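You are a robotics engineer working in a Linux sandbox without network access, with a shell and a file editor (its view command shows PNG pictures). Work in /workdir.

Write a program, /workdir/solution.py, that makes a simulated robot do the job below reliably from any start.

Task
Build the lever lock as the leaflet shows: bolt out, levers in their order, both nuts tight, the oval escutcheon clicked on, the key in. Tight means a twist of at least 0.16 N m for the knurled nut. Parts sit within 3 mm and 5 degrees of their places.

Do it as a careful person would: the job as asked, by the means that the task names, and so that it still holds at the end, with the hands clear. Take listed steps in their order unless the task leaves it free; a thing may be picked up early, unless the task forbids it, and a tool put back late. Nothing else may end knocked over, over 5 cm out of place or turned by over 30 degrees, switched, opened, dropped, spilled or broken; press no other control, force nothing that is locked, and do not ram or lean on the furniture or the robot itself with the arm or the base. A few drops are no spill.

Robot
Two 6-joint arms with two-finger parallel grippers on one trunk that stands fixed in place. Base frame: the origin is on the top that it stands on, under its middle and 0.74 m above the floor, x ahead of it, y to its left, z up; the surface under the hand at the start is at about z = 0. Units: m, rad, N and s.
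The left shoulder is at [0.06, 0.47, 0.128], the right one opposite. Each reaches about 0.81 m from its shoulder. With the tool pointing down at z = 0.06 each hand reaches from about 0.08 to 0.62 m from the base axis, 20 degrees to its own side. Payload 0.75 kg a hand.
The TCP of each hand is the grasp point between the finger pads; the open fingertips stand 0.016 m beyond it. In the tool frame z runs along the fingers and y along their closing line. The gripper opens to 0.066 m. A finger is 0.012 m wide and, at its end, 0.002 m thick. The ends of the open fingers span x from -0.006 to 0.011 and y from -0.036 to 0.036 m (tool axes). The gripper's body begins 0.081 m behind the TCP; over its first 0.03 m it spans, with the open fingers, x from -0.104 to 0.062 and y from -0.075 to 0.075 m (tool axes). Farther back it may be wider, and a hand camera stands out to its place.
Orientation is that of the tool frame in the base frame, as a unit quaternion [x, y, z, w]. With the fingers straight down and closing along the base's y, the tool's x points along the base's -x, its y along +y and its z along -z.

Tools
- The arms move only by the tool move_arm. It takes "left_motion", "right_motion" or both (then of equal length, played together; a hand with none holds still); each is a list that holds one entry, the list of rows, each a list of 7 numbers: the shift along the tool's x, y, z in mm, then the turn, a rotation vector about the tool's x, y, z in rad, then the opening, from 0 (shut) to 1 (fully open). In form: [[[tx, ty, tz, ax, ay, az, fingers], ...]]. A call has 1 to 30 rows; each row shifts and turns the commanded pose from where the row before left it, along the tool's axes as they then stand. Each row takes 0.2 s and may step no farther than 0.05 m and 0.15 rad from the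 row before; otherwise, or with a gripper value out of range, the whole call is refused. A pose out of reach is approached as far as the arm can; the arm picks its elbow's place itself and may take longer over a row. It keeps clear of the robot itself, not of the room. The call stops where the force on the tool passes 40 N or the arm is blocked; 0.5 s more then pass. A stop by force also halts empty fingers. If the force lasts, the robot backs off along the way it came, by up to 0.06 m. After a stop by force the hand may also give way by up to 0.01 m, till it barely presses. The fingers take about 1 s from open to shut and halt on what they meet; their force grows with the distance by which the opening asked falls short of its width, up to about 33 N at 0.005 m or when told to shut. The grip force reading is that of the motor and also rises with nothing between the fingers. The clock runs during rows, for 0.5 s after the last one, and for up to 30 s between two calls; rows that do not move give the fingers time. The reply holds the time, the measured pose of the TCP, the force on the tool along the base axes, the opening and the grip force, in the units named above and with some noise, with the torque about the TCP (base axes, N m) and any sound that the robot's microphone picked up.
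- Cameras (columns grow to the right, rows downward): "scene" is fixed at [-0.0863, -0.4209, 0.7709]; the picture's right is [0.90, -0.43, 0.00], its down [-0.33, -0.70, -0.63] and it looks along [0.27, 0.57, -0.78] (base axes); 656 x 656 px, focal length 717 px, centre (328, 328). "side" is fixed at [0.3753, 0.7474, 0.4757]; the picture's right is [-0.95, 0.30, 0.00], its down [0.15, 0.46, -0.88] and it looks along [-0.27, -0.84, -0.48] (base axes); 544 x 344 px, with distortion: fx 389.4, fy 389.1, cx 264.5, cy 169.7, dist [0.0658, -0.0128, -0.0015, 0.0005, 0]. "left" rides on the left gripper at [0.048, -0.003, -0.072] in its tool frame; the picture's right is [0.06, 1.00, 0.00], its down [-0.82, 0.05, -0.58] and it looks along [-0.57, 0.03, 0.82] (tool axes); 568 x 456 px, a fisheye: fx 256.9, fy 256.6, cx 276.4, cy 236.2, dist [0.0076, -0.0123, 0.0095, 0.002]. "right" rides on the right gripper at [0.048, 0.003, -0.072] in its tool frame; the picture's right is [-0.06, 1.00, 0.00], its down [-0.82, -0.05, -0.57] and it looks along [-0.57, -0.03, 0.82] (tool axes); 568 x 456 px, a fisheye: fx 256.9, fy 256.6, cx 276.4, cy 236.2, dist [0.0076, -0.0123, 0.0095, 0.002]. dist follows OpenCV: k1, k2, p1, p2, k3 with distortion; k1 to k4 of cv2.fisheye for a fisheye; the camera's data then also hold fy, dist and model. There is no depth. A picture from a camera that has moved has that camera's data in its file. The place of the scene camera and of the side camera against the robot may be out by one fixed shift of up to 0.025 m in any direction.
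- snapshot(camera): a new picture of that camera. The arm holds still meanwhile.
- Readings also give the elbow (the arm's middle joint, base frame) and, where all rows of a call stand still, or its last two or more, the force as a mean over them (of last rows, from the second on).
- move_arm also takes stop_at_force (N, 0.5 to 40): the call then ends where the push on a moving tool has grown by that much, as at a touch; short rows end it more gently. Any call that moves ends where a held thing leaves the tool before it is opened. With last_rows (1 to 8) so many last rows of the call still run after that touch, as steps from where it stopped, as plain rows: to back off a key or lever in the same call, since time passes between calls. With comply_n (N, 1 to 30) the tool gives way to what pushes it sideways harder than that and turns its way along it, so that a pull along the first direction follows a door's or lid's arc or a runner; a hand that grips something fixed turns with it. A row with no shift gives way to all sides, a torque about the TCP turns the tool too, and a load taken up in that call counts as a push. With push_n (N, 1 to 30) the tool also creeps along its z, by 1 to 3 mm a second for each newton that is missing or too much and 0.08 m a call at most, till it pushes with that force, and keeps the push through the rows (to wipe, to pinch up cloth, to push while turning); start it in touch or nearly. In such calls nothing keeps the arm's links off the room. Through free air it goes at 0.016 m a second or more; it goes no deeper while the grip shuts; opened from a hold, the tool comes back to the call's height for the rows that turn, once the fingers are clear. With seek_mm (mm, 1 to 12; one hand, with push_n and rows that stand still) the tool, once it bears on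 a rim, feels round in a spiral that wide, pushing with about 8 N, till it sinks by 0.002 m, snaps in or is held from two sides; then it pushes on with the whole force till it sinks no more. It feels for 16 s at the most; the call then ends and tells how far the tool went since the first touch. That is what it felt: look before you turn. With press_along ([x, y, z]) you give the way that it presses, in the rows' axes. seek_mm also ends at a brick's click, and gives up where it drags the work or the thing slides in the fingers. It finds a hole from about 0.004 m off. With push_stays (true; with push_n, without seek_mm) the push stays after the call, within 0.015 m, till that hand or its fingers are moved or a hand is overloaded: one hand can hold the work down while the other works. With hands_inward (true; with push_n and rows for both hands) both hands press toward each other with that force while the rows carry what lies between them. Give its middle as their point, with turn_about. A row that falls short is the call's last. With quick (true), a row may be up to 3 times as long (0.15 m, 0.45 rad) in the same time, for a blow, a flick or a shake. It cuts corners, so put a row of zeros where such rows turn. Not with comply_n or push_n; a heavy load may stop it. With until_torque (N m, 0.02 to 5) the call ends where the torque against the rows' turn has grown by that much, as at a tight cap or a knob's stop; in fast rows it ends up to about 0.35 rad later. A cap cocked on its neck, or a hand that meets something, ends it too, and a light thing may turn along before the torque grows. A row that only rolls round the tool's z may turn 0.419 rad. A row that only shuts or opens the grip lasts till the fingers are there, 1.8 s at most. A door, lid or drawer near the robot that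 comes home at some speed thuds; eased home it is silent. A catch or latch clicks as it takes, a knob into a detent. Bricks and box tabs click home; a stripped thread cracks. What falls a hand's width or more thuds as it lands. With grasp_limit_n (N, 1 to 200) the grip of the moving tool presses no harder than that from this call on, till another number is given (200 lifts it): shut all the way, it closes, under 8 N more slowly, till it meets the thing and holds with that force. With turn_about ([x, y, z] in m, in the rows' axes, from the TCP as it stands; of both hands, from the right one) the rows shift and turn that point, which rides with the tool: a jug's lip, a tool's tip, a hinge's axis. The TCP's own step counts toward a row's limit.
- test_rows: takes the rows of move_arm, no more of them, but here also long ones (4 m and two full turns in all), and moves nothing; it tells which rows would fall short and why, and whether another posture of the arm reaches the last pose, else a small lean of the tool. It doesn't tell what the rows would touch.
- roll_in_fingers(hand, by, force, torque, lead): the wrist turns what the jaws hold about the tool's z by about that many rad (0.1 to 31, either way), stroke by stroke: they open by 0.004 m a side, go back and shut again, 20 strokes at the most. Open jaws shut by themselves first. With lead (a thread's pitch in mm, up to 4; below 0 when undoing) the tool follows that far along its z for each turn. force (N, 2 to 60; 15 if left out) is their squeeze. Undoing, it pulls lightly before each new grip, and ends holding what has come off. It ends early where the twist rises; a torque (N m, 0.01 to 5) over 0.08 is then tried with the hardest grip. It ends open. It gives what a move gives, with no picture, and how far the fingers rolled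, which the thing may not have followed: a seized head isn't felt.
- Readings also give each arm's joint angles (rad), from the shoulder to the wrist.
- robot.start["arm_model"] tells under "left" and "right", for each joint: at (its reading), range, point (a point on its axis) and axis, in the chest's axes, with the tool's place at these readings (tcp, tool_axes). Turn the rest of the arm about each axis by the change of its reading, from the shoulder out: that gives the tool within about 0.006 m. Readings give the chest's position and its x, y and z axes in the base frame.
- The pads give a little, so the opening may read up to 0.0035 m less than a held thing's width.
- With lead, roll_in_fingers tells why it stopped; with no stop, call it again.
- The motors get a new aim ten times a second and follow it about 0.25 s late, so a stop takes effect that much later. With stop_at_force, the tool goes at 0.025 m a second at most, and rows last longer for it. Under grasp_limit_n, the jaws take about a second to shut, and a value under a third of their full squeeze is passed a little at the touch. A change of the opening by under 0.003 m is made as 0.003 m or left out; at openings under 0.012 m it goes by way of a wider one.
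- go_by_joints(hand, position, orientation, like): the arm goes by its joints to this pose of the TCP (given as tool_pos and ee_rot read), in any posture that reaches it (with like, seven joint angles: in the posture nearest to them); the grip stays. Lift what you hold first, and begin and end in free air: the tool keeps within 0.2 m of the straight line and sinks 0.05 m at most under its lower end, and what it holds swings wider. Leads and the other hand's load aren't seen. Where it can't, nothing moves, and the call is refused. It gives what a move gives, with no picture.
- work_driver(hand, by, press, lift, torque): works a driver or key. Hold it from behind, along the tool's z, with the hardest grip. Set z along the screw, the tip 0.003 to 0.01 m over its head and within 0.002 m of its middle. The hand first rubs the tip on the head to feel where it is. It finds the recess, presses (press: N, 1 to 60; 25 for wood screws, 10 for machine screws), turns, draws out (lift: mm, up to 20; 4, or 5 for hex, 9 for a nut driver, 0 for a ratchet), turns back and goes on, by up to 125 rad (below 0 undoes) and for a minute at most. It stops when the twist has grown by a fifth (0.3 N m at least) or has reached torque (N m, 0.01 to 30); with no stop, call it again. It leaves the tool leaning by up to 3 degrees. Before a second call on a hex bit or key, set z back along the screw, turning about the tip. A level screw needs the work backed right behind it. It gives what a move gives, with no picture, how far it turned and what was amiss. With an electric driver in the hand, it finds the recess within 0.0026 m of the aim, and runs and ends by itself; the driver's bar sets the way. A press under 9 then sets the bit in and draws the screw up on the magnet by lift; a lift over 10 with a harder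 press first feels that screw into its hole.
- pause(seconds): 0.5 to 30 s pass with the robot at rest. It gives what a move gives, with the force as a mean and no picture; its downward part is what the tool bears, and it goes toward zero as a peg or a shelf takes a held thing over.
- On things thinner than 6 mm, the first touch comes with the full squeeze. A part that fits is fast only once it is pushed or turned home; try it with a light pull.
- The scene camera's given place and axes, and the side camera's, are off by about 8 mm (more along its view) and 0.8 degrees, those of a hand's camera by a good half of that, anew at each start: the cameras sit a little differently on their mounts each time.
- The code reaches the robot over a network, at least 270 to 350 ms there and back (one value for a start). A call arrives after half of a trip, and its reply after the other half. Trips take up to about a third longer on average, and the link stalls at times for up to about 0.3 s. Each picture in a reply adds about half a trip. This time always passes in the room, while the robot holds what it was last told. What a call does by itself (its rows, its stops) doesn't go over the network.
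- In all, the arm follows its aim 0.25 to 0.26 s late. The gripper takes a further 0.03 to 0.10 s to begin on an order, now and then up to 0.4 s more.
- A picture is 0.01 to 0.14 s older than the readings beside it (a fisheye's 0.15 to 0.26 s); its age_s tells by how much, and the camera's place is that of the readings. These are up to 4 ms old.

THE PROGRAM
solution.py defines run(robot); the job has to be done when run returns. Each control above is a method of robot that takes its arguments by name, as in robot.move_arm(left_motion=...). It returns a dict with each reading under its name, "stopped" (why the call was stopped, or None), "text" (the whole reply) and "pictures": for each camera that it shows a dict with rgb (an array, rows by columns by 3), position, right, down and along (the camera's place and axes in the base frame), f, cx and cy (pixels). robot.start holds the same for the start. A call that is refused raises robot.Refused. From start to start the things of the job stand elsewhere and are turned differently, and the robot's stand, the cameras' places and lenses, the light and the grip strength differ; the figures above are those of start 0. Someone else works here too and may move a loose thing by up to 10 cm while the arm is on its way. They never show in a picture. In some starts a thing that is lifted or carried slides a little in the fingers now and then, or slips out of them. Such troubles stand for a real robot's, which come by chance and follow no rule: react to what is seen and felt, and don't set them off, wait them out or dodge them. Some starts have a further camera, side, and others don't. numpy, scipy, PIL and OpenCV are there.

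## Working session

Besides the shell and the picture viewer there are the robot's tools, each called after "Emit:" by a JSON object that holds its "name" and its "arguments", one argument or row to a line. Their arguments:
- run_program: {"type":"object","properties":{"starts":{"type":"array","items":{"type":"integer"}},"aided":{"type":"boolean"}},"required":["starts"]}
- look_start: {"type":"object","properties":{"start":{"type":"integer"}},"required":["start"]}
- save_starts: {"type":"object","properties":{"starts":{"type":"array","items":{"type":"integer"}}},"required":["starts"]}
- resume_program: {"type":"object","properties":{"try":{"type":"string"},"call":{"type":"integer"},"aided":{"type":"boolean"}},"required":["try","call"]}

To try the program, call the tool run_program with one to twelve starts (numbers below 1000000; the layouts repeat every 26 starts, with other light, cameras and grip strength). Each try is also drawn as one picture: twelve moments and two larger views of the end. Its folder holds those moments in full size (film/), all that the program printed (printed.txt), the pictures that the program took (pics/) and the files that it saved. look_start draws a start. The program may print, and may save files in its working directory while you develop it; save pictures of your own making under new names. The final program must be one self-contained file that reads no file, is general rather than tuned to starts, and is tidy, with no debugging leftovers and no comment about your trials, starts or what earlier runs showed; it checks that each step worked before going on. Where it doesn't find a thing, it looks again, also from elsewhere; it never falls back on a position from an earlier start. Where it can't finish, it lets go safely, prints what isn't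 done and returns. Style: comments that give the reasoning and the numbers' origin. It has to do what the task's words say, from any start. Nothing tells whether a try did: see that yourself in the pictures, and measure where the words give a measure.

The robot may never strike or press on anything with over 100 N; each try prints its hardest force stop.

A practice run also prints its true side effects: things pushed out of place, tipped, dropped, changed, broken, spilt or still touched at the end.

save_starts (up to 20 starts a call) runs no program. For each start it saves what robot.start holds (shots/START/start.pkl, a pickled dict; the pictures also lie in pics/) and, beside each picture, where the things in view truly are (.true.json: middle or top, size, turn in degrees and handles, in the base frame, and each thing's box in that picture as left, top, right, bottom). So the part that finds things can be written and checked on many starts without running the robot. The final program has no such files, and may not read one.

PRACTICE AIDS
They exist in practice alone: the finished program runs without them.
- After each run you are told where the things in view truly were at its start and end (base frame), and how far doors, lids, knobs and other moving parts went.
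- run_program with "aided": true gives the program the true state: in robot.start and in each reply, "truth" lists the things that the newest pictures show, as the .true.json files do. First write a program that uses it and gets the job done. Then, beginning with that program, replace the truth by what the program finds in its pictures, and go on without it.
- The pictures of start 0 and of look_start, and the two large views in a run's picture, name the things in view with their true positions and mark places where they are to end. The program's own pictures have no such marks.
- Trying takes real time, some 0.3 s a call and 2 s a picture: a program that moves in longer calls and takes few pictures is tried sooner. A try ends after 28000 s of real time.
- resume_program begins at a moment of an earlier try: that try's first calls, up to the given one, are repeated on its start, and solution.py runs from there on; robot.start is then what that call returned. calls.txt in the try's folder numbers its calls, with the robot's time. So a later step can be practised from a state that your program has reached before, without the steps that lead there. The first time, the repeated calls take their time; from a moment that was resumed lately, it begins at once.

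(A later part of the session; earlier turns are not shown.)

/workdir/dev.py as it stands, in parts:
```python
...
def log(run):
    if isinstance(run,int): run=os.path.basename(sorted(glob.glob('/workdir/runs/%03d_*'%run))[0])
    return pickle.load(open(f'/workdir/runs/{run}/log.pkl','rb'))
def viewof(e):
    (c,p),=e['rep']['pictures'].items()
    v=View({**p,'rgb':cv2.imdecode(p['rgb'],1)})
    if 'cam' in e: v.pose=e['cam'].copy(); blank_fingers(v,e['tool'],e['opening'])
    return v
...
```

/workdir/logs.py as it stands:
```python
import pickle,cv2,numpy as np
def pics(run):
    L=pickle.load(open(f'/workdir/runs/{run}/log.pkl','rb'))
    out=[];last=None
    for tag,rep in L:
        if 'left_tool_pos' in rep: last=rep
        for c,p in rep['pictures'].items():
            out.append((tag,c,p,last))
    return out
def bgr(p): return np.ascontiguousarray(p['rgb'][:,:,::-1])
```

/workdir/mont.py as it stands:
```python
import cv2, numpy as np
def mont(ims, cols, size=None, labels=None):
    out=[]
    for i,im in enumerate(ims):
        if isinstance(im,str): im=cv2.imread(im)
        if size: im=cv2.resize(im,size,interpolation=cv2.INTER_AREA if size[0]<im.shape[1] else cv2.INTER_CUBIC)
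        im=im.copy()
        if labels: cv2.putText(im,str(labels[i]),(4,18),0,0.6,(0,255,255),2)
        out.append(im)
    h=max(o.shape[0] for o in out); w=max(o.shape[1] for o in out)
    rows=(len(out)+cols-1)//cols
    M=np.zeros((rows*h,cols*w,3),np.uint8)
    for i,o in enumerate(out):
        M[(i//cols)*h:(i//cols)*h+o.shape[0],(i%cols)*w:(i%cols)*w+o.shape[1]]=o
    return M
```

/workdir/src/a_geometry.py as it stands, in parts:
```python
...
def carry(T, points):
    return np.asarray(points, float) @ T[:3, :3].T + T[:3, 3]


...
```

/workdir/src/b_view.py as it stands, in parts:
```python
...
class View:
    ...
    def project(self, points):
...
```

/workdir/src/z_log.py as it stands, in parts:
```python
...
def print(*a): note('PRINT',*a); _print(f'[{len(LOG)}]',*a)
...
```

```bash
cd /workdir && sed -n 1355,1450p runs/017_start13/notes.txt | cut -c1-200; sed -n 1495,1600p runs/017_start13/notes.txt | cut -c1-200
```

```text
[829] ===== escutcheon 3846 s
[829] take left 8.6 lean 0 [  3.15  -0.    14.5   -0.   180.     0.  ] 49 None 0.1s
[829] -- pick
[830] move 104.5 miss [ 2.18 -0.98  0.99] 0.32deg F [-0.1, -3.4, 0.3] open 48.8
[831]   world 0.65 n218 jump [ 0.61 -0.53 -0.53  0.05  0.11  0.11]
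[831]   track escutcheon 0.97 n117 d [ 0.86  0.01  1.31 -0.07  0.01  0.35] | err [-0.2  0.2  0.2] yaw -179.8 tilt 0.1/0
[831]   rating 1.08
[832] move 33.3 miss [0.48 0.61 0.26] 0.23deg F [1.0, 0.4, -0.9] open 48.8
[833]   world 0.56 n114 jump [ 0.28 -0.11  0.5   0.04  0.1  -0.  ]
[833]   track escutcheon 0.96 n113 d [-0.3  -0.18 -0.43  0.13 -0.15 -0.12] | err [-0.3  0.5 -0.2] yaw -179.9 tilt 0.2/0
[834] move 12.2 miss [-0.44  1.28 -0.22] 0.25deg F [0.5, 2.4, 0.0] open 48.8
[835] move 1.4 miss [ 0.01 -1.61 -0.66] 0.10deg F [-0.4, -3.6, 0.4] open 48.8
[836] move 1.7 miss [-0.1  -0.13 -3.84] 0.06deg F [0.5, -4.2, 0.3] open 48.8
[837] move 3.8 miss [-0.27  0.69 -1.94] 0.27deg F [-0.4, -2.6, -0.3] open 48.8
[838] grip 0 -> 32.0 21.4
[839] move 20.0 miss [-0.22  1.08 -1.95] 0.43deg F [-0.4, -0.8, -0.9] open 32.0
[840]   world 0.59 n125 jump [ 0.12  0.07 -0.04  0.02  0.04 -0.01]
[840]   hand escutcheon 0.94 n90  d [-0.04  0.02  0.06 -0.11  0.28 -0.07] seat [ -90.31 -142.07   -7.34   -0.07    0.34  -89.91] | err [-0.8  0.8  0.2] yaw -179.9 tilt 0.3/1
[840] -- lead_in
[842] move 170.1 miss [-1.55  1.33  1.58] 0.47deg F [-0.9, 1.5, -0.3] open 32.0
[843]   world 0.47 n338 jump [-0.35 -0.36  1.14  0.17 -0.05  0.  ]
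[843]   hand escutcheon 0.81 n90  d [-0.08  0.02 -0.13 -0.06  0.17 -0.08] seat [ -1.95   1.7   11.29   0.98   0.   179.88] | err [-1.4  1.6 -1.2] yaw 179.9 tilt 0.6/0
[844] move 5.9 miss [ 0.47 -0.7   0.75] 0.38deg F [0.6, -0.4, 0.0] open 32.0
[845] move 1.1 miss [ 0.13  1.   -0.87] 0.20deg F [-1.2, 1.0, -0.4] open 32.0
[846] move 1.3 miss [ 1.28 -1.05  1.28] 0.47deg F [0.4, -1.3, -0.7] open 32.0
[847] move 2.1 miss [ 0.49 -0.73  0.49] 0.26deg F [1.1, -1.4, -0.8] open 32.0
[848]   world 0.48 n319 jump [-0.03  0.11 -0.12 -0.03  0.04 -0.  ]
[848]   hand escutcheon 0.77 n90  d [-0.06 -0.03  0.09 -0.02  0.04 -0.17] seat [  0.52  -0.92   6.7   -0.07   0.39 179.93] | err [-2.   1.  -0.8] yaw 179.9 tilt 0.3/1
[849] move 1.2 miss [-0.02  0.56 -0.64] 0.29deg F [0.4, -0.6, -1.9] open 32.0
[850]   world 0.48 n331 jump [-0.08  0.06  0.14  0.02  0.02 -0.01]
[850]   hand escutcheon 0.76 n90  d [-0.15  0.07  0.28  0.11  0.69 -0.05] seat [ -0.11   0.6    5.46   1.2   -0.28 179.95] | err [-1.6  1.5 -1. ] yaw 180.0 tilt 0.8/1
[851] move 0.7 miss [ 0.36 -1.81  1.68] 0.47deg F [-0.2, -1.4, 0.1] open 32.0
[852]   world 0.48 n317 jump [-0.05 -0.11  0.02  0.01 -0.01 -0.03]
[852]   hand escutcheon 0.79 n90  d [ 0.23 -0.01 -0.33 -0.   -0.67  0.16] seat [  0.25  -1.8    6.36  -1.21   0.56 179.91] | err [-2.3  1.1 -1.1] yaw 179.9 tilt 0.8/1
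[853] grip 36 -> 36.0 0.1
[854] move 35.0 miss [-0.01 -0.01  0.38] 0.12deg F [-0.6, 1.1, -1.0] open 36.0
[855] grip 66.0 -> 66.0 0.0
[855] -- check_seat
[856]   world 0.67 n379 jump [ 1.75 -0.09 -0.15 -0.06  0.13 -0.24]
[856]   track escutcheon 0.42 n116 d [ 0.08 -0.31  0.6  -0.32 -0.17 -1.36] | err [-2.6  3.2 -0.9] yaw 179.6 tilt 0.4/1
[857] move 12.2 miss [-0.41 -0.04  0.67] 0.11deg F [0.1, -1.4, 0.0] open 66.0
[858]   world 0.66 n482 jump [-0.03 -0.05  0.12  0.03 -0.01 -0.  ]
[858]   track escutcheon 0.83 n61 d [-0.28  1.3  -3.81 -0.53  0.23 -0.7 ] | err [-2.2  1.6 -5.3] yaw -179.7 tilt 0.6/1
[858] -- click_on
[859] grip 0 -> 0.0 17.2
[861] move 34.8 miss [-0.2   0.45 -1.95] 0.41deg F [-0.3, 0.7, -1.6] open 0.0
[862]   world 0.61 n398 jump [ 0.15 -0.32  0.04  0.07  0.07 -0.2 ]
[863] move 8.1 miss [0.36 0.35 1.28] 0.06deg F [0.3, 0.3, -0.2] open 0.0
[864] move 1.4 miss [ 0.23 -0.14  0.55] 0.19deg F [0.1, -0.2, -0.9] open 0.0
[865] push 10 [0.1922, 0.0791, 0.0715] [-0.07, 1.63, 9.67]
[866] push 18 [0.1924, 0.0786, 0.0714] [-1.25, 5.52, 17.68]
[867] push 24 [0.1925, 0.0781, 0.0713] [-2.26, 8.43, 23.77]
[868] push 30 [0.1926, 0.0778, 0.0713] [-2.61, 11.13, 29.91]
[869] move 33.8 miss [ -2.9    2.77 -22.46] 2.02deg F [-1.1, 1.2, -0.8] open 0.0
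[870] move 22.8 miss [-0.58  1.31 -6.52] 1.11deg F [0.0, -0.9, -0.1] open 0.0
[871] move 17.8 miss [-0.08 -1.15 -2.53] 0.21deg F [0.2, -1.4, 0.5] open 0.0
[872]   world 0.61 n404 jump [0.62 0.04 0.28 0.01 0.14 0.02]
[873] move 7.2 miss [ 0.24 -0.79 -0.36] 0.19deg F [0.6, -2.1, 2.1] open 0.0
[874] move 0.9 miss [0.12 1.06 0.04] 0.28deg F [0.1, -0.7, -1.2] open 0.0
[875] move 1.1 miss [-0.72 -0.08 -0.24] 0.30deg F [-0.5, -1.7, -1.6] open 0.0
[876] push 10 [0.196, 0.0807, 0.0714] [-0.82, 2.04, 9.72]
[877] push 18 [0.1961, 0.0804, 0.0713] [-2.55, 7.25, 17.73]
[878] push 24 [0.1963, 0.0802, 0.0712] [-3.3, 10.06, 23.92]
[879] push 30 [0.1966, 0.08, 0.0709] [-3.81, 12.59, 30.15]
[880] move 34.6 miss [ -1.58   1.43 -22.87] 1.54deg F [-0.4, 0.2, -0.2] open 0.0
[881] move 23.0 miss [-0.    0.01 -5.11] 0.50deg F [0.9, -2.3, 0.4] open 0.0
[882] move 18.9 miss [ 0.49  1.39 -2.09] 0.32deg F [1.6, -1.9, -0.5] open 0.0
[883]   world 0.61 n401 jump [ 0.49 -0.03  0.07 -0.04  0.1   0.09]
[884] move 8.1 miss [ 0.16  0.3  -0.59] 0.22deg F [1.1, -1.6, 2.6] open 0.0
[885] push 10 [0.1853, 0.0821, 0.0707] [0.22, 3.21, 9.91]
[886] push 18 [0.1856, 0.082, 0.0705] [-0.96, 7.85, 17.61]
[887] push 24 [0.1857, 0.0819, 0.0705] [-1.9, 11.06, 24.28]
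[888] push 30 [0.1858, 0.0818, 0.0705] [-2.41, 13.4, 29.83]
[889] move 34.6 miss [ -3.93  -0.01 -20.02] 1.36deg F [-0.4, 2.0, -0.7] open 0.0
[890] move 20.4 miss [-1.48 -0.51 -7.15] 0.89deg F [0.5, -0.8, -0.7] open 0.0
[891] grip 66.0 -> 66.0 0.0
[891] -- check_seat
[892]   world 0.59 n571 jump [ 0.59 -0.5   0.09  0.01  0.12  0.11]
[892]   track escutcheon 0.45 n119 d [-0.87  0.29  7.61 -0.6   3.18 -4.91] | err [-2.7  5.6  6.1] yaw -179.9 tilt 3.2/4
[893] move 17.4 miss [-0.4   1.33 -2.66] 0.47deg F [0.0, -2.0, 0.1] open 66.0
[894]   world 0.62 n501 jump [ 0.33 -0.05 -0.09 -0.03  0.06  0.02]
[894]   track escutcheon 0.48 n239 d [-1.55  0.96  7.21 -1.95  3.55 -4.07] | err [-2.   4.9  5.7] yaw -179.1 tilt 4.1/4
[896] move 10.2 miss [-0.54  2.08 -0.49] 0.59deg F [-0.8, 2.6, -1.3] open 66.0
[897]   world 0.70 n433 jump [ 0.85  0.52 -0.36 -0.1   0.1   0.03]
[897]   track escutcheon 0.77 n358 d [-3.43  3.85  0.9   2.61  2.24 -4.82] | err [-0.1  2.1 -0.6] yaw -179.8 tilt 3.4/4
[897] PRINT Trouble: the escutcheon is not down in its place
[897] -- put_away
[898] grip 70.0 -> 66.0 0.0
[899] move 5.0 miss [ 1.12 -1.53 -0.49] 0.27deg F [0.4, -1.8, -0.1] open 66.0
[899] -- put_away
[899] -- find
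[900] move 5.5 miss [ 0.02 -0.69 -1.21] 0.21deg F [0.1, -0.5, -0.1] open 66.0
[901]   world 0.69 n431 jump [ 0.01 -0.27  0.31  0.11 -0.04 -0.02]
[901]   examine escutcheon at [-13.   4.  38.] 1 [(1.14, 0), (1.14, 0), (1.1, 0), (1.1, 0)] | err [ 0.   1.9 -1.4] yaw 0.1 tilt 0.4/4
[901] inspect escutcheon True [-13.    3.9  37.6] y-5 t0
[901] PRINT Trouble: no way to take the escutcheon
[919] ===== key 4107 s
[919] take left 12.4 lean 30 [ -0.     3.77  82.83 110.4  110.4  -29.58] 44 None 0.3s
[919] -- pick
[921] move 258.2 miss [-0.46 -0.17 -3.46] 0.47deg F [0.0, -3.6, 0.5] open 44.0
[922]   world 0.70 n62 jump [ 1.08 -1.52  0.5   0.11  0.26  0.08]
[922]   track key 0.46 n150 d [ 2.41 -3.52 -1.21 -1.49 -1.74 -0.46] | err [-1.2 -1.8 -1.3] yaw -0.6 tilt 2.3/2
[922] PRINT Trouble: the key is not where it was
[922] -- put_away
[923] grip 48.0 -> 47.9 0.1
[924] move 5.0 miss [ 0.22 -1.17  1.49] 0.37deg F [-0.3, -3.3, 1.7] open 47.9
[924] -- put_away
[924] -- find
[926] move 50.5 miss [ 1.23 -1.59 -3.09] 0.23deg F [-0.9, -5.8, 1.2] open 66.0
[927]   world 0.83 n226 jump [ 0.11 -1.   -0.09  0.26  0.04 -0.  ]
[927]   examine key at [ -79. -250.   60.] 1 [(0.88, 0), (0.6, 0), (0.48, 0), (0.45, 0)] | err [-0.4  0.5 -0.2] yaw 0.7 tilt 0.5/2
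[927] inspect key True [ -77.4 -250.5   41.8] y1 t0
[927] take left 12.4 lean 30 [ -0.     3.77  82.83 110.4  110.4  -29.58] 44 None 0.2s
[927] -- pick
[929] move 53.1 miss [ 0.72  0.56 -3.16] 0.57deg F [0.2, -6.6, 0.6] open 44.0
[930]   world 0.69 n62 jump [ 0.92 -0.75  0.43  0.05  0.21  0.04]
[930]   track key 0.47 n149 d [ 0.39 -3.18 -1.01 -1.42 -1.83 -1.43] | err [-1.3 -1.7 -1.2] yaw -0.7 tilt 2.3/2
[930]   rating 0.65
[931] move 30.2 miss [-0.68  0.57  3.58] 0.31deg F [0.0, -0.2, -0.3] open 44.0
[932]   world 0.65 n65 jump [ 0.26  0.02  0.13  0.01  0.05 -0.05]
[932]   track key 0.41 n151 d [ 1.15  0.57  0.23  0.16 -1.62 -0.57] | err [-1.4 -1.2 -1. ] yaw -1.3 tilt 1.6/2
[933] move 15.1 miss [0.3  1.04 1.83] 0.46deg F [-0.2, 3.2, 0.0] open 44.0
[934] move 2.1 miss [1.32 0.17 0.18] 0.45deg F [0.0, 2.3, -0.6] open 44.0
[935] move 1.3 miss [ 0.14  0.19 -0.32] 0.27deg F [-0.5, 0.1, 1.0] open 44.0
[936] grip 0 -> 27.0 21.4
[937] move 40.0 miss [-0.72 -0.34 -5.34] 0.52deg F [-0.2, -4.0, -0.5] open 27.0
[938]   world 0.68 n66 jump [ 0.35 -0.11  0.26  0.02  0.07 -0.01]
[938]   hand key 0.58 n169  d [ 0.05  0.15  0.26  0.66  1.05 -0.88] seat [ -67.86 -261.17   30.76   -0.54   -1.08   -1.69] | err [-1.6 -0.8 -0.2] yaw -1.7 tilt 1.2/1
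[938] -- lead_in
[939] move 269.8 miss [-1.66  0.28  3.97] 1.21deg F [-0.3, -0.3, -0.2] open 27.0
[940]   world 0.42 n536 jump [ 0.44 -0.02  0.03 -0.05  0.08  0.16]
[940]   hand key 0.58 n169  d [ 0.08  0.05 -0.47  0.2  -0.24  0.52] seat [-2.1  -0.84 47.42 -0.83  0.26  0.21] | err [-0.9 -1.2 -1.6] yaw -1.8 tilt 0.9/1
[941] move 8.5 miss [-0.16  1.23 -2.69] 0.23deg F [0.6, -0.7, -0.9] open 27.0
[942] move 3.0 miss [-0.47  0.5   0.76] 0.29deg F [-0.1, -0.8, 0.0] open 27.0
[943]   world 0.57 n571 jump [ 1.25  0.48  0.32 -0.03  0.19 -0.06]
[943]   hand key 0.61 n169  d [-0.16  0.01  0.23  0.05  0.19  0.06] seat [ 0.09  1.27 39.01 -0.28 -0.06  0.14] | err [-1.  -0.5 -2. ] yaw -0.9 tilt 0.3/0
[944] move 1.7 miss [ 0.76  0.73 -1.38] 0.24deg F [1.0, -0.3, -0.3] open 27.0
[945] move 1.7 miss [ 1.56 -0.07  0.33] 0.36deg F [1.0, -1.4, -0.6] open 27.0
[946] move 1.6 miss [ 0.05  0.5  -0.25] 0.24deg F [0.4, 0.2, -0.8] open 27.0
[947]   world 0.58 n583 jump [ 0.32 -0.   -0.08  0.    0.06 -0.01]
[947]   hand key 0.62 n169  d [-0.01  0.   -0.02 -0.01  0.01 -0.02] seat [ 0.18  1.19 38.62  0.26 -0.1  -0.06] | err [-0.9 -0.  -2.4] yaw -1.1 tilt 0.3/1
[948] move 0.9 miss [ 0.52 -0.03 -0.24] 0.33deg F [-0.4, -0.6, 0.4] open 27.0
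[948] Traceback (most recent call last):
  File "solution.py", line 2060, in run
    try: work(spy)
         ~~~~^^^^^
  File "solution.py", line 2067, in work
    ok=assemble(scene, part)
  File "solution.py", line 2005, in g
    r=f(*a,**k)
  File "solution.py", line 1936, in assemble
    place(scene, part)
    ~~~~~^^^^^^^^^^^^^
  File "solution.py", line 1861, in place
    seat, drop = lead_in(scene, arm)
                 ~~~~~~~^^^^^^^^^^^^
  File "solution.py", line 2005, in g
    r=f(*a,**k)
  File "solution.py", line 1805, in lead_in
    align(scene, arm, hover)
    ~~~~~^^^^^^^^^^^^^^^^^^^
  File "solution.py", line 1774, in align
    check_hand(scene, arm)
    ~~~~~~~~~~^^^^^^^^^^^^
  File "solution.py", line 2005, in g
    r=f(*a,**k)
  File "solution.py", line 1670, in check_hand
    view, others = scene.look(arm), scene.things(part)
                   ~~~~~~~~~~^^^^^
  File "solution.py", line 2005, in g
    r=f(*a,**k)
  File "solution.py", line 1352, in look
    view = arm.place(arm.snapshot())
                     ~~~~~~~~~~~~^^
  File "solution.py", line 921, in snapshot
    return View(self.robot.snapshot(camera=self.hand)["pictures"][self.hand])
                ~~~~~~~~~~~~~~~~~~~^^^^^^^^^^^^^^^^^^
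  File "solution.py", line 1978, in call
    if t-CTX['t0']>CTX.get('budget',4200): raise RuntimeError('budget')
                                           ^^^^^^^^^^^^^^^^^^^^^^^^^^^^
RuntimeError: budget
```

```bash
cd /workdir && cat > t.py <<'E'
from dev import *
L=log('017_start13')
ims=[]
for n in (833,840,850,852,856,858,862,892,894,897,901,947):
    e=L[n-1]
    if 'cam' not in e: print(n,e['kind']); continue
    v=viewof(e)
    P=np.array([-16.5,7.9,38]) if n>845 else carry(e['fits'][0][1],[0,0,0])
    u=v.project(P); k=60*257/np.linalg.norm(P-v.eye)*0.75
    size=460
    M=np.array([[-2*k/size,0,u[0]+k],[0,-2*k/size,u[1]+k]])
    ims.append(cv2.warpAffine(v.rgb.astype(np.uint8)[:,:,::-1].copy(),M,(size,size),flags=cv2.INTER_CUBIC|cv2.WARP_INVERSE_MAP))
    print(n,[ (t['name'],t['centre'],t['size'],t['yaw'],t['tilt']) for t in e['rep']['truth'] if t['name'] in('oval escutcheon','lock cap')])
cv2.imwrite('v/a.png',mont(ims,4))
E
python3 t.py
```

```text
833 [('lock cap', [0.211, 0.079, 0.042], [0.124, 0.1, 0.015], -91.0, 0), ('oval escutcheon', [0.105, -0.056, 0.024], [0.033, 0.056, 0.003], 0.0, 0)]
840 [('lock cap', [0.211, 0.079, 0.042], [0.124, 0.1, 0.015], -91.0, 0), ('oval escutcheon', [0.105, -0.055, 0.042], [0.033, 0.056, 0.003], 0.0, 1)]
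850 [('lock cap', [0.211, 0.079, 0.042], [0.124, 0.1, 0.015], -91.0, 0), ('oval escutcheon', [0.196, 0.087, 0.056], [0.033, 0.056, 0.003], -90.0, 1)]
852 [('lock cap', [0.211, 0.079, 0.042], [0.124, 0.1, 0.015], -91.0, 0), ('oval escutcheon', [0.197, 0.085, 0.057], [0.033, 0.056, 0.003], -90.0, 1)]
856 [('lock cap', [0.211, 0.079, 0.042], [0.124, 0.1, 0.015], -91.0, 0), ('oval escutcheon', [0.197, 0.085, 0.051], [0.033, 0.056, 0.003], -91.0, 1)]
858 [('lock cap', [0.211, 0.079, 0.042], [0.124, 0.1, 0.015], -91.0, 0), ('oval escutcheon', [0.197, 0.085, 0.051], [0.033, 0.056, 0.003], -91.0, 1)]
862 [('lock cap', [0.211, 0.079, 0.042], [0.124, 0.1, 0.015], -91.0, 0), ('oval escutcheon', [0.197, 0.085, 0.051], [0.033, 0.056, 0.003], -91.0, 1)]
892 [('lock cap', [0.211, 0.078, 0.042], [0.124, 0.1, 0.015], -90.0, 0), ('oval escutcheon', [0.198, 0.082, 0.051], [0.033, 0.056, 0.003], -95.0, 4)]
894 [('lock cap', [0.211, 0.078, 0.042], [0.124, 0.1, 0.015], -90.0, 0), ('oval escutcheon', [0.198, 0.082, 0.051], [0.033, 0.056, 0.003], -95.0, 4)]
897 [('lock cap', [0.211, 0.078, 0.042], [0.124, 0.1, 0.015], -90.0, 0), ('oval escutcheon', [0.198, 0.082, 0.051], [0.033, 0.056, 0.003], -95.0, 4)]
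901 [('lock cap', [0.211, 0.078, 0.042], [0.124, 0.1, 0.015], -90.0, 0), ('oval escutcheon', [0.198, 0.082, 0.051], [0.033, 0.056, 0.003], -95.0, 4)]
947 [('lock cap', [0.211, 0.078, 0.042], [0.124, 0.1, 0.015], -90.0, 0), ('oval escutcheon', [0.198, 0.082, 0.051], [0.033, 0.056, 0.003], -95.0, 4)]
```

View /workdir/v/a.png

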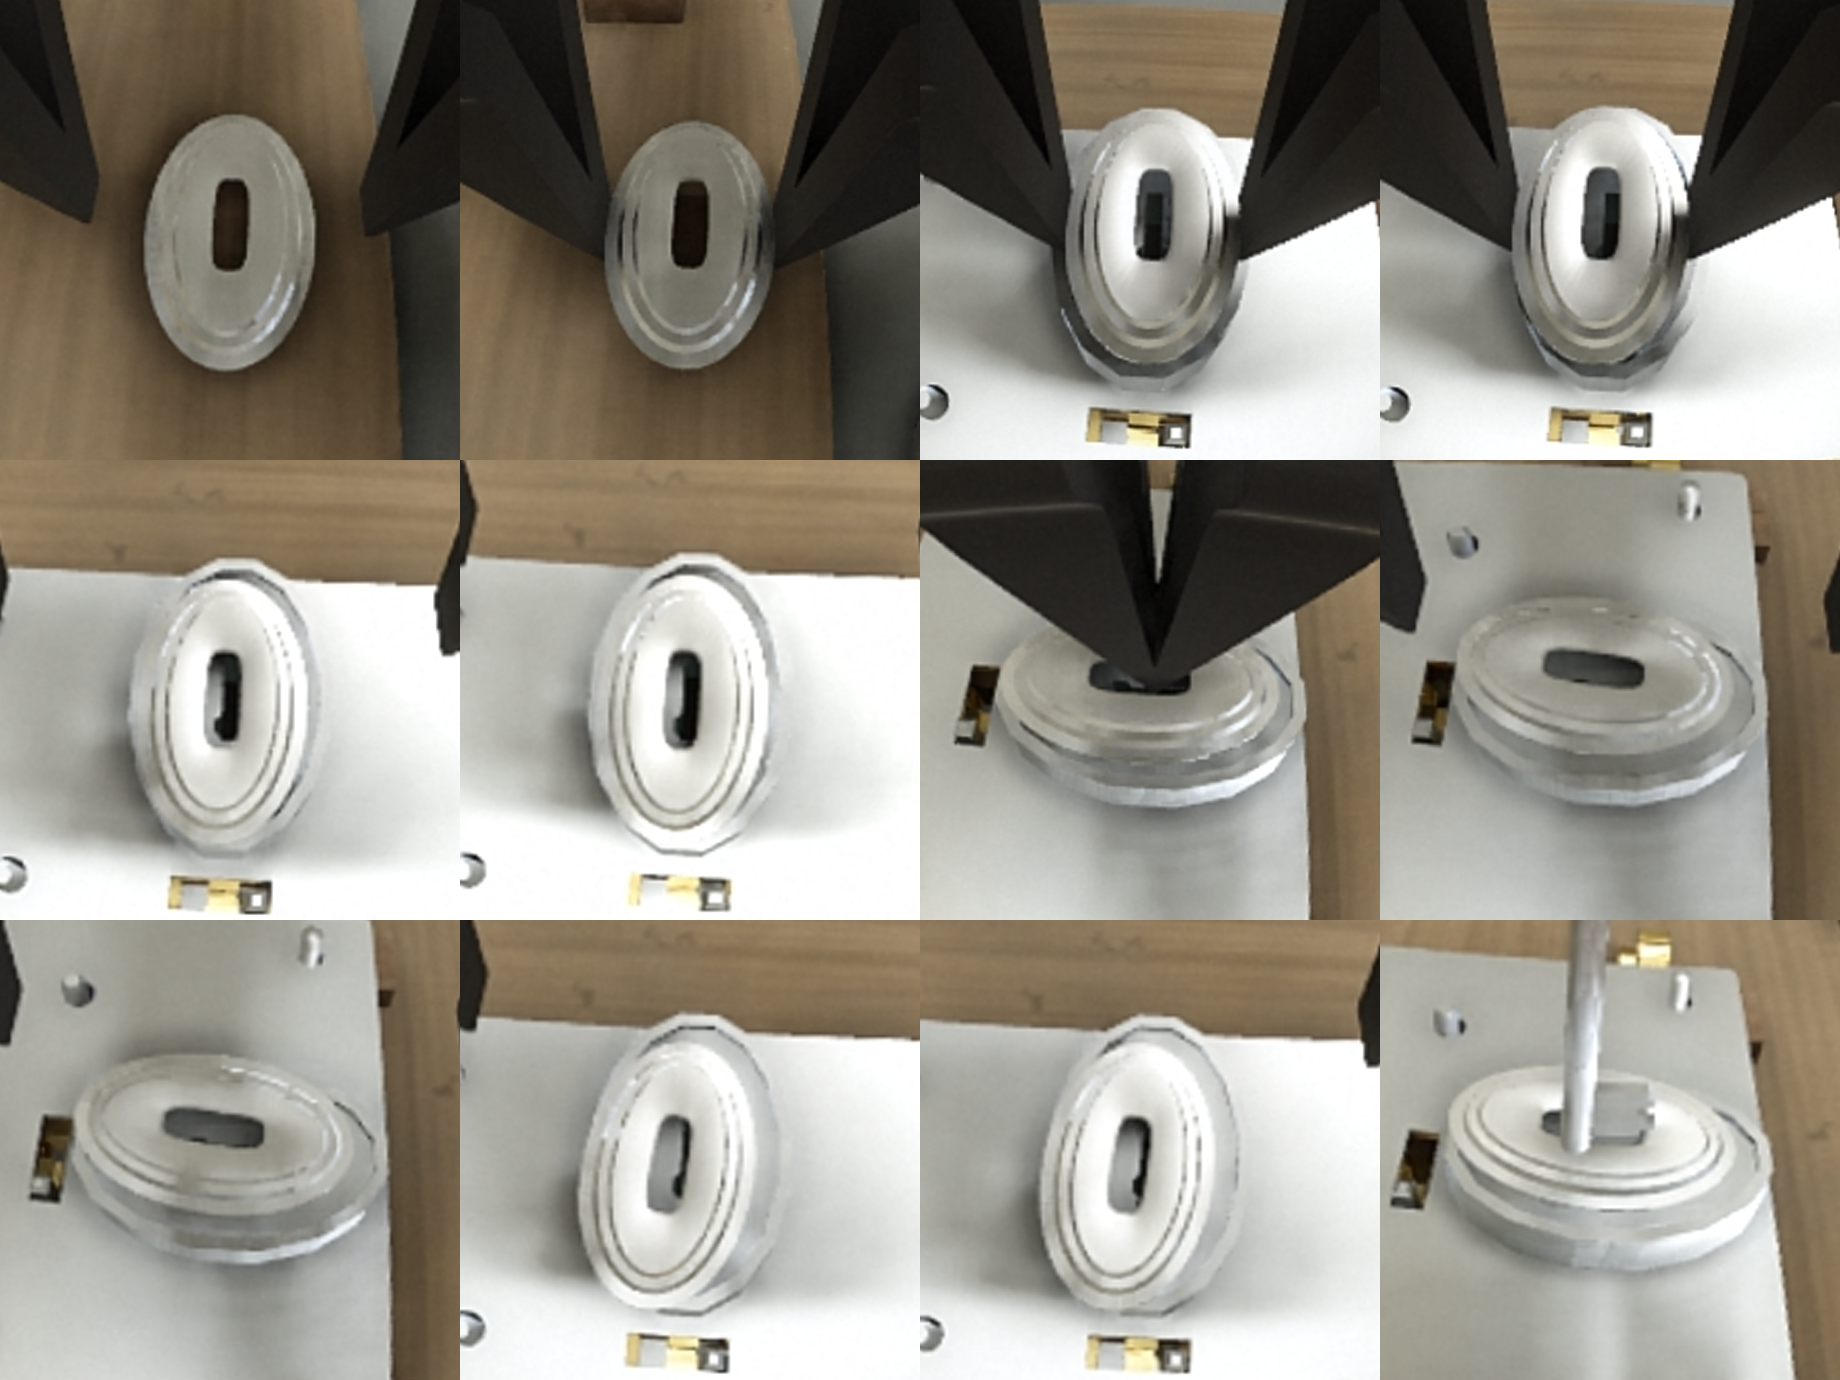

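```bash
cd /workdir && grep -l -i "snap" runs/*/printed.txt runs/*/notes.txt 2>/dev/null; ls runs/012_start9 runs/011_start9; cat runs/012_start9/printed.txt | cut -c1-220 | tail -90
```

```text
runs/007_start0/printed.txt
runs/008_start0/printed.txt
runs/017_start13/printed.txt
runs/017_start21/printed.txt
runs/017_start4/printed.txt
runs/017_start9/printed.txt
runs/017_start13/notes.txt
runs/017_start21/notes.txt
runs/017_start4/notes.txt
runs/017_start9/notes.txt
runs/011_start9:
calls.txt
film
film.png
log.pkl
notes.txt
pics
printed.txt
solution.py

runs/012_start9:
calls.txt
film
film.png
log.pkl
notes.txt
pics
printed.txt
solution.py
calls 218 secs 587
```

```bash
cd /workdir && cat runs/008_start0/printed.txt | cut -c1-240 | tail -70; echo; cat runs/007_start0/printed.txt | cut -c1-240 | tail -70; ls runs/008_start0 runs/007_start0
```

```text
Traceback (most recent call last):
  File "solution.py", line 274, in run
    try: work(robot,a,b)
         ~~~~^^^^^^^^^^^
  File "solution.py", line 292, in work
    a.joints([q0+amp*(1-j/12)*(-1)**j*sg for j in range(13)] if k<2 else [q0+amp*(1-j//2/12)*(-1)**(j//2) for j in range(25)],'dither'); a.snap('dither')
    ~~~~~~~~^^^^^^^^^^^^^^^^^^^^^^^^^^^^^^^^^^^^^^^^^^^^^^^^^^^^^^^^^^^^^^^^^^^^^^^^^^^^^^^^^^^^^^^^^^^^^^^^^^^^^^^^^^^^^^^^^^^^^^^^^^^
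  File "solution.py", line 267, in joints
    def joints(s,qs,tag=''): return s.path([s.c.forward(q) for q in qs],tag)
                                    ~~~~~~^^^^^^^^^^^^^^^^^^^^^^^^^^^^^^^^^^
  File "solution.py", line 262, in path
    for i in range(0,len(rows),30): rep=s.rec(s.r.move_arm(**{s.h+'_motion':[rows[i:i+30]]},**k),tag)
                                              ~~~~~~~~~~~~^^^^^^^^^^^^^^^^^^^^^^^^^^^^^^^^^^^^^^
Refused: row 2 steps farther than a row can; nothing moved

time_s: 8.8
left_tool_pos: [0.2343, 0.1014, 0.1027]
left_ee_rot: [0.708, -0.707, -0.005, -0.004]
left_wrist_force: [1.3, -1.0, 1.0]
left_torque: [0.03, -0.02, -0.01]
left_opening: 0.066
left_finger_force: 0.1
left_joint angles: [1.131, 0.236, 0.0, 1.686, -0.003, 1.23, 2.704]
left_elbow: [0.115, 0.35
Traceback (most recent call last):
  File "solution.py", line 289, in run
    a.joints([q0+amp*(1-j/12)*(-1)**j*sg for j in range(13)] if k<2 else [q0+amp*(1-j//2/12)*(-1)**(j//2) for j in range(25)],'dither'); a.snap('dither')
    ~~~~~~~~^^^^^^^^^^^^^^^^^^^^^^^^^^^^^^^^^^^^^^^^^^^^^^^^^^^^^^^^^^^^^^^^^^^^^^^^^^^^^^^^^^^^^^^^^^^^^^^^^^^^^^^^^^^^^^^^^^^^^^^^^^^
  File "solution.py", line 267, in joints
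    def joints(s,qs,tag=''): return s.path([s.c.forward(q) for q in qs],tag)
                                    ~~~~~~^^^^^^^^^^^^^^^^^^^^^^^^^^^^^^^^^^
  File "solution.py", line 262, in path
    for i in range(0,len(rows),30): rep=s.rec(s.r.move_arm(**{s.h+'_motion':[rows[i:i+30]]},**k),tag)
                                              ~~~~~~~~~~~~^^^^^^^^^^^^^^^^^^^^^^^^^^^^^^^^^^^^^^
Refused: row 2 steps farther than a row can; nothing moved
runs/007_start0:
calls.txt
film
film.png
pics
printed.txt
solution.py

runs/008_start0:
calls.txt
film
film.png
log.pkl
pics
printed.txt
solution.py
```

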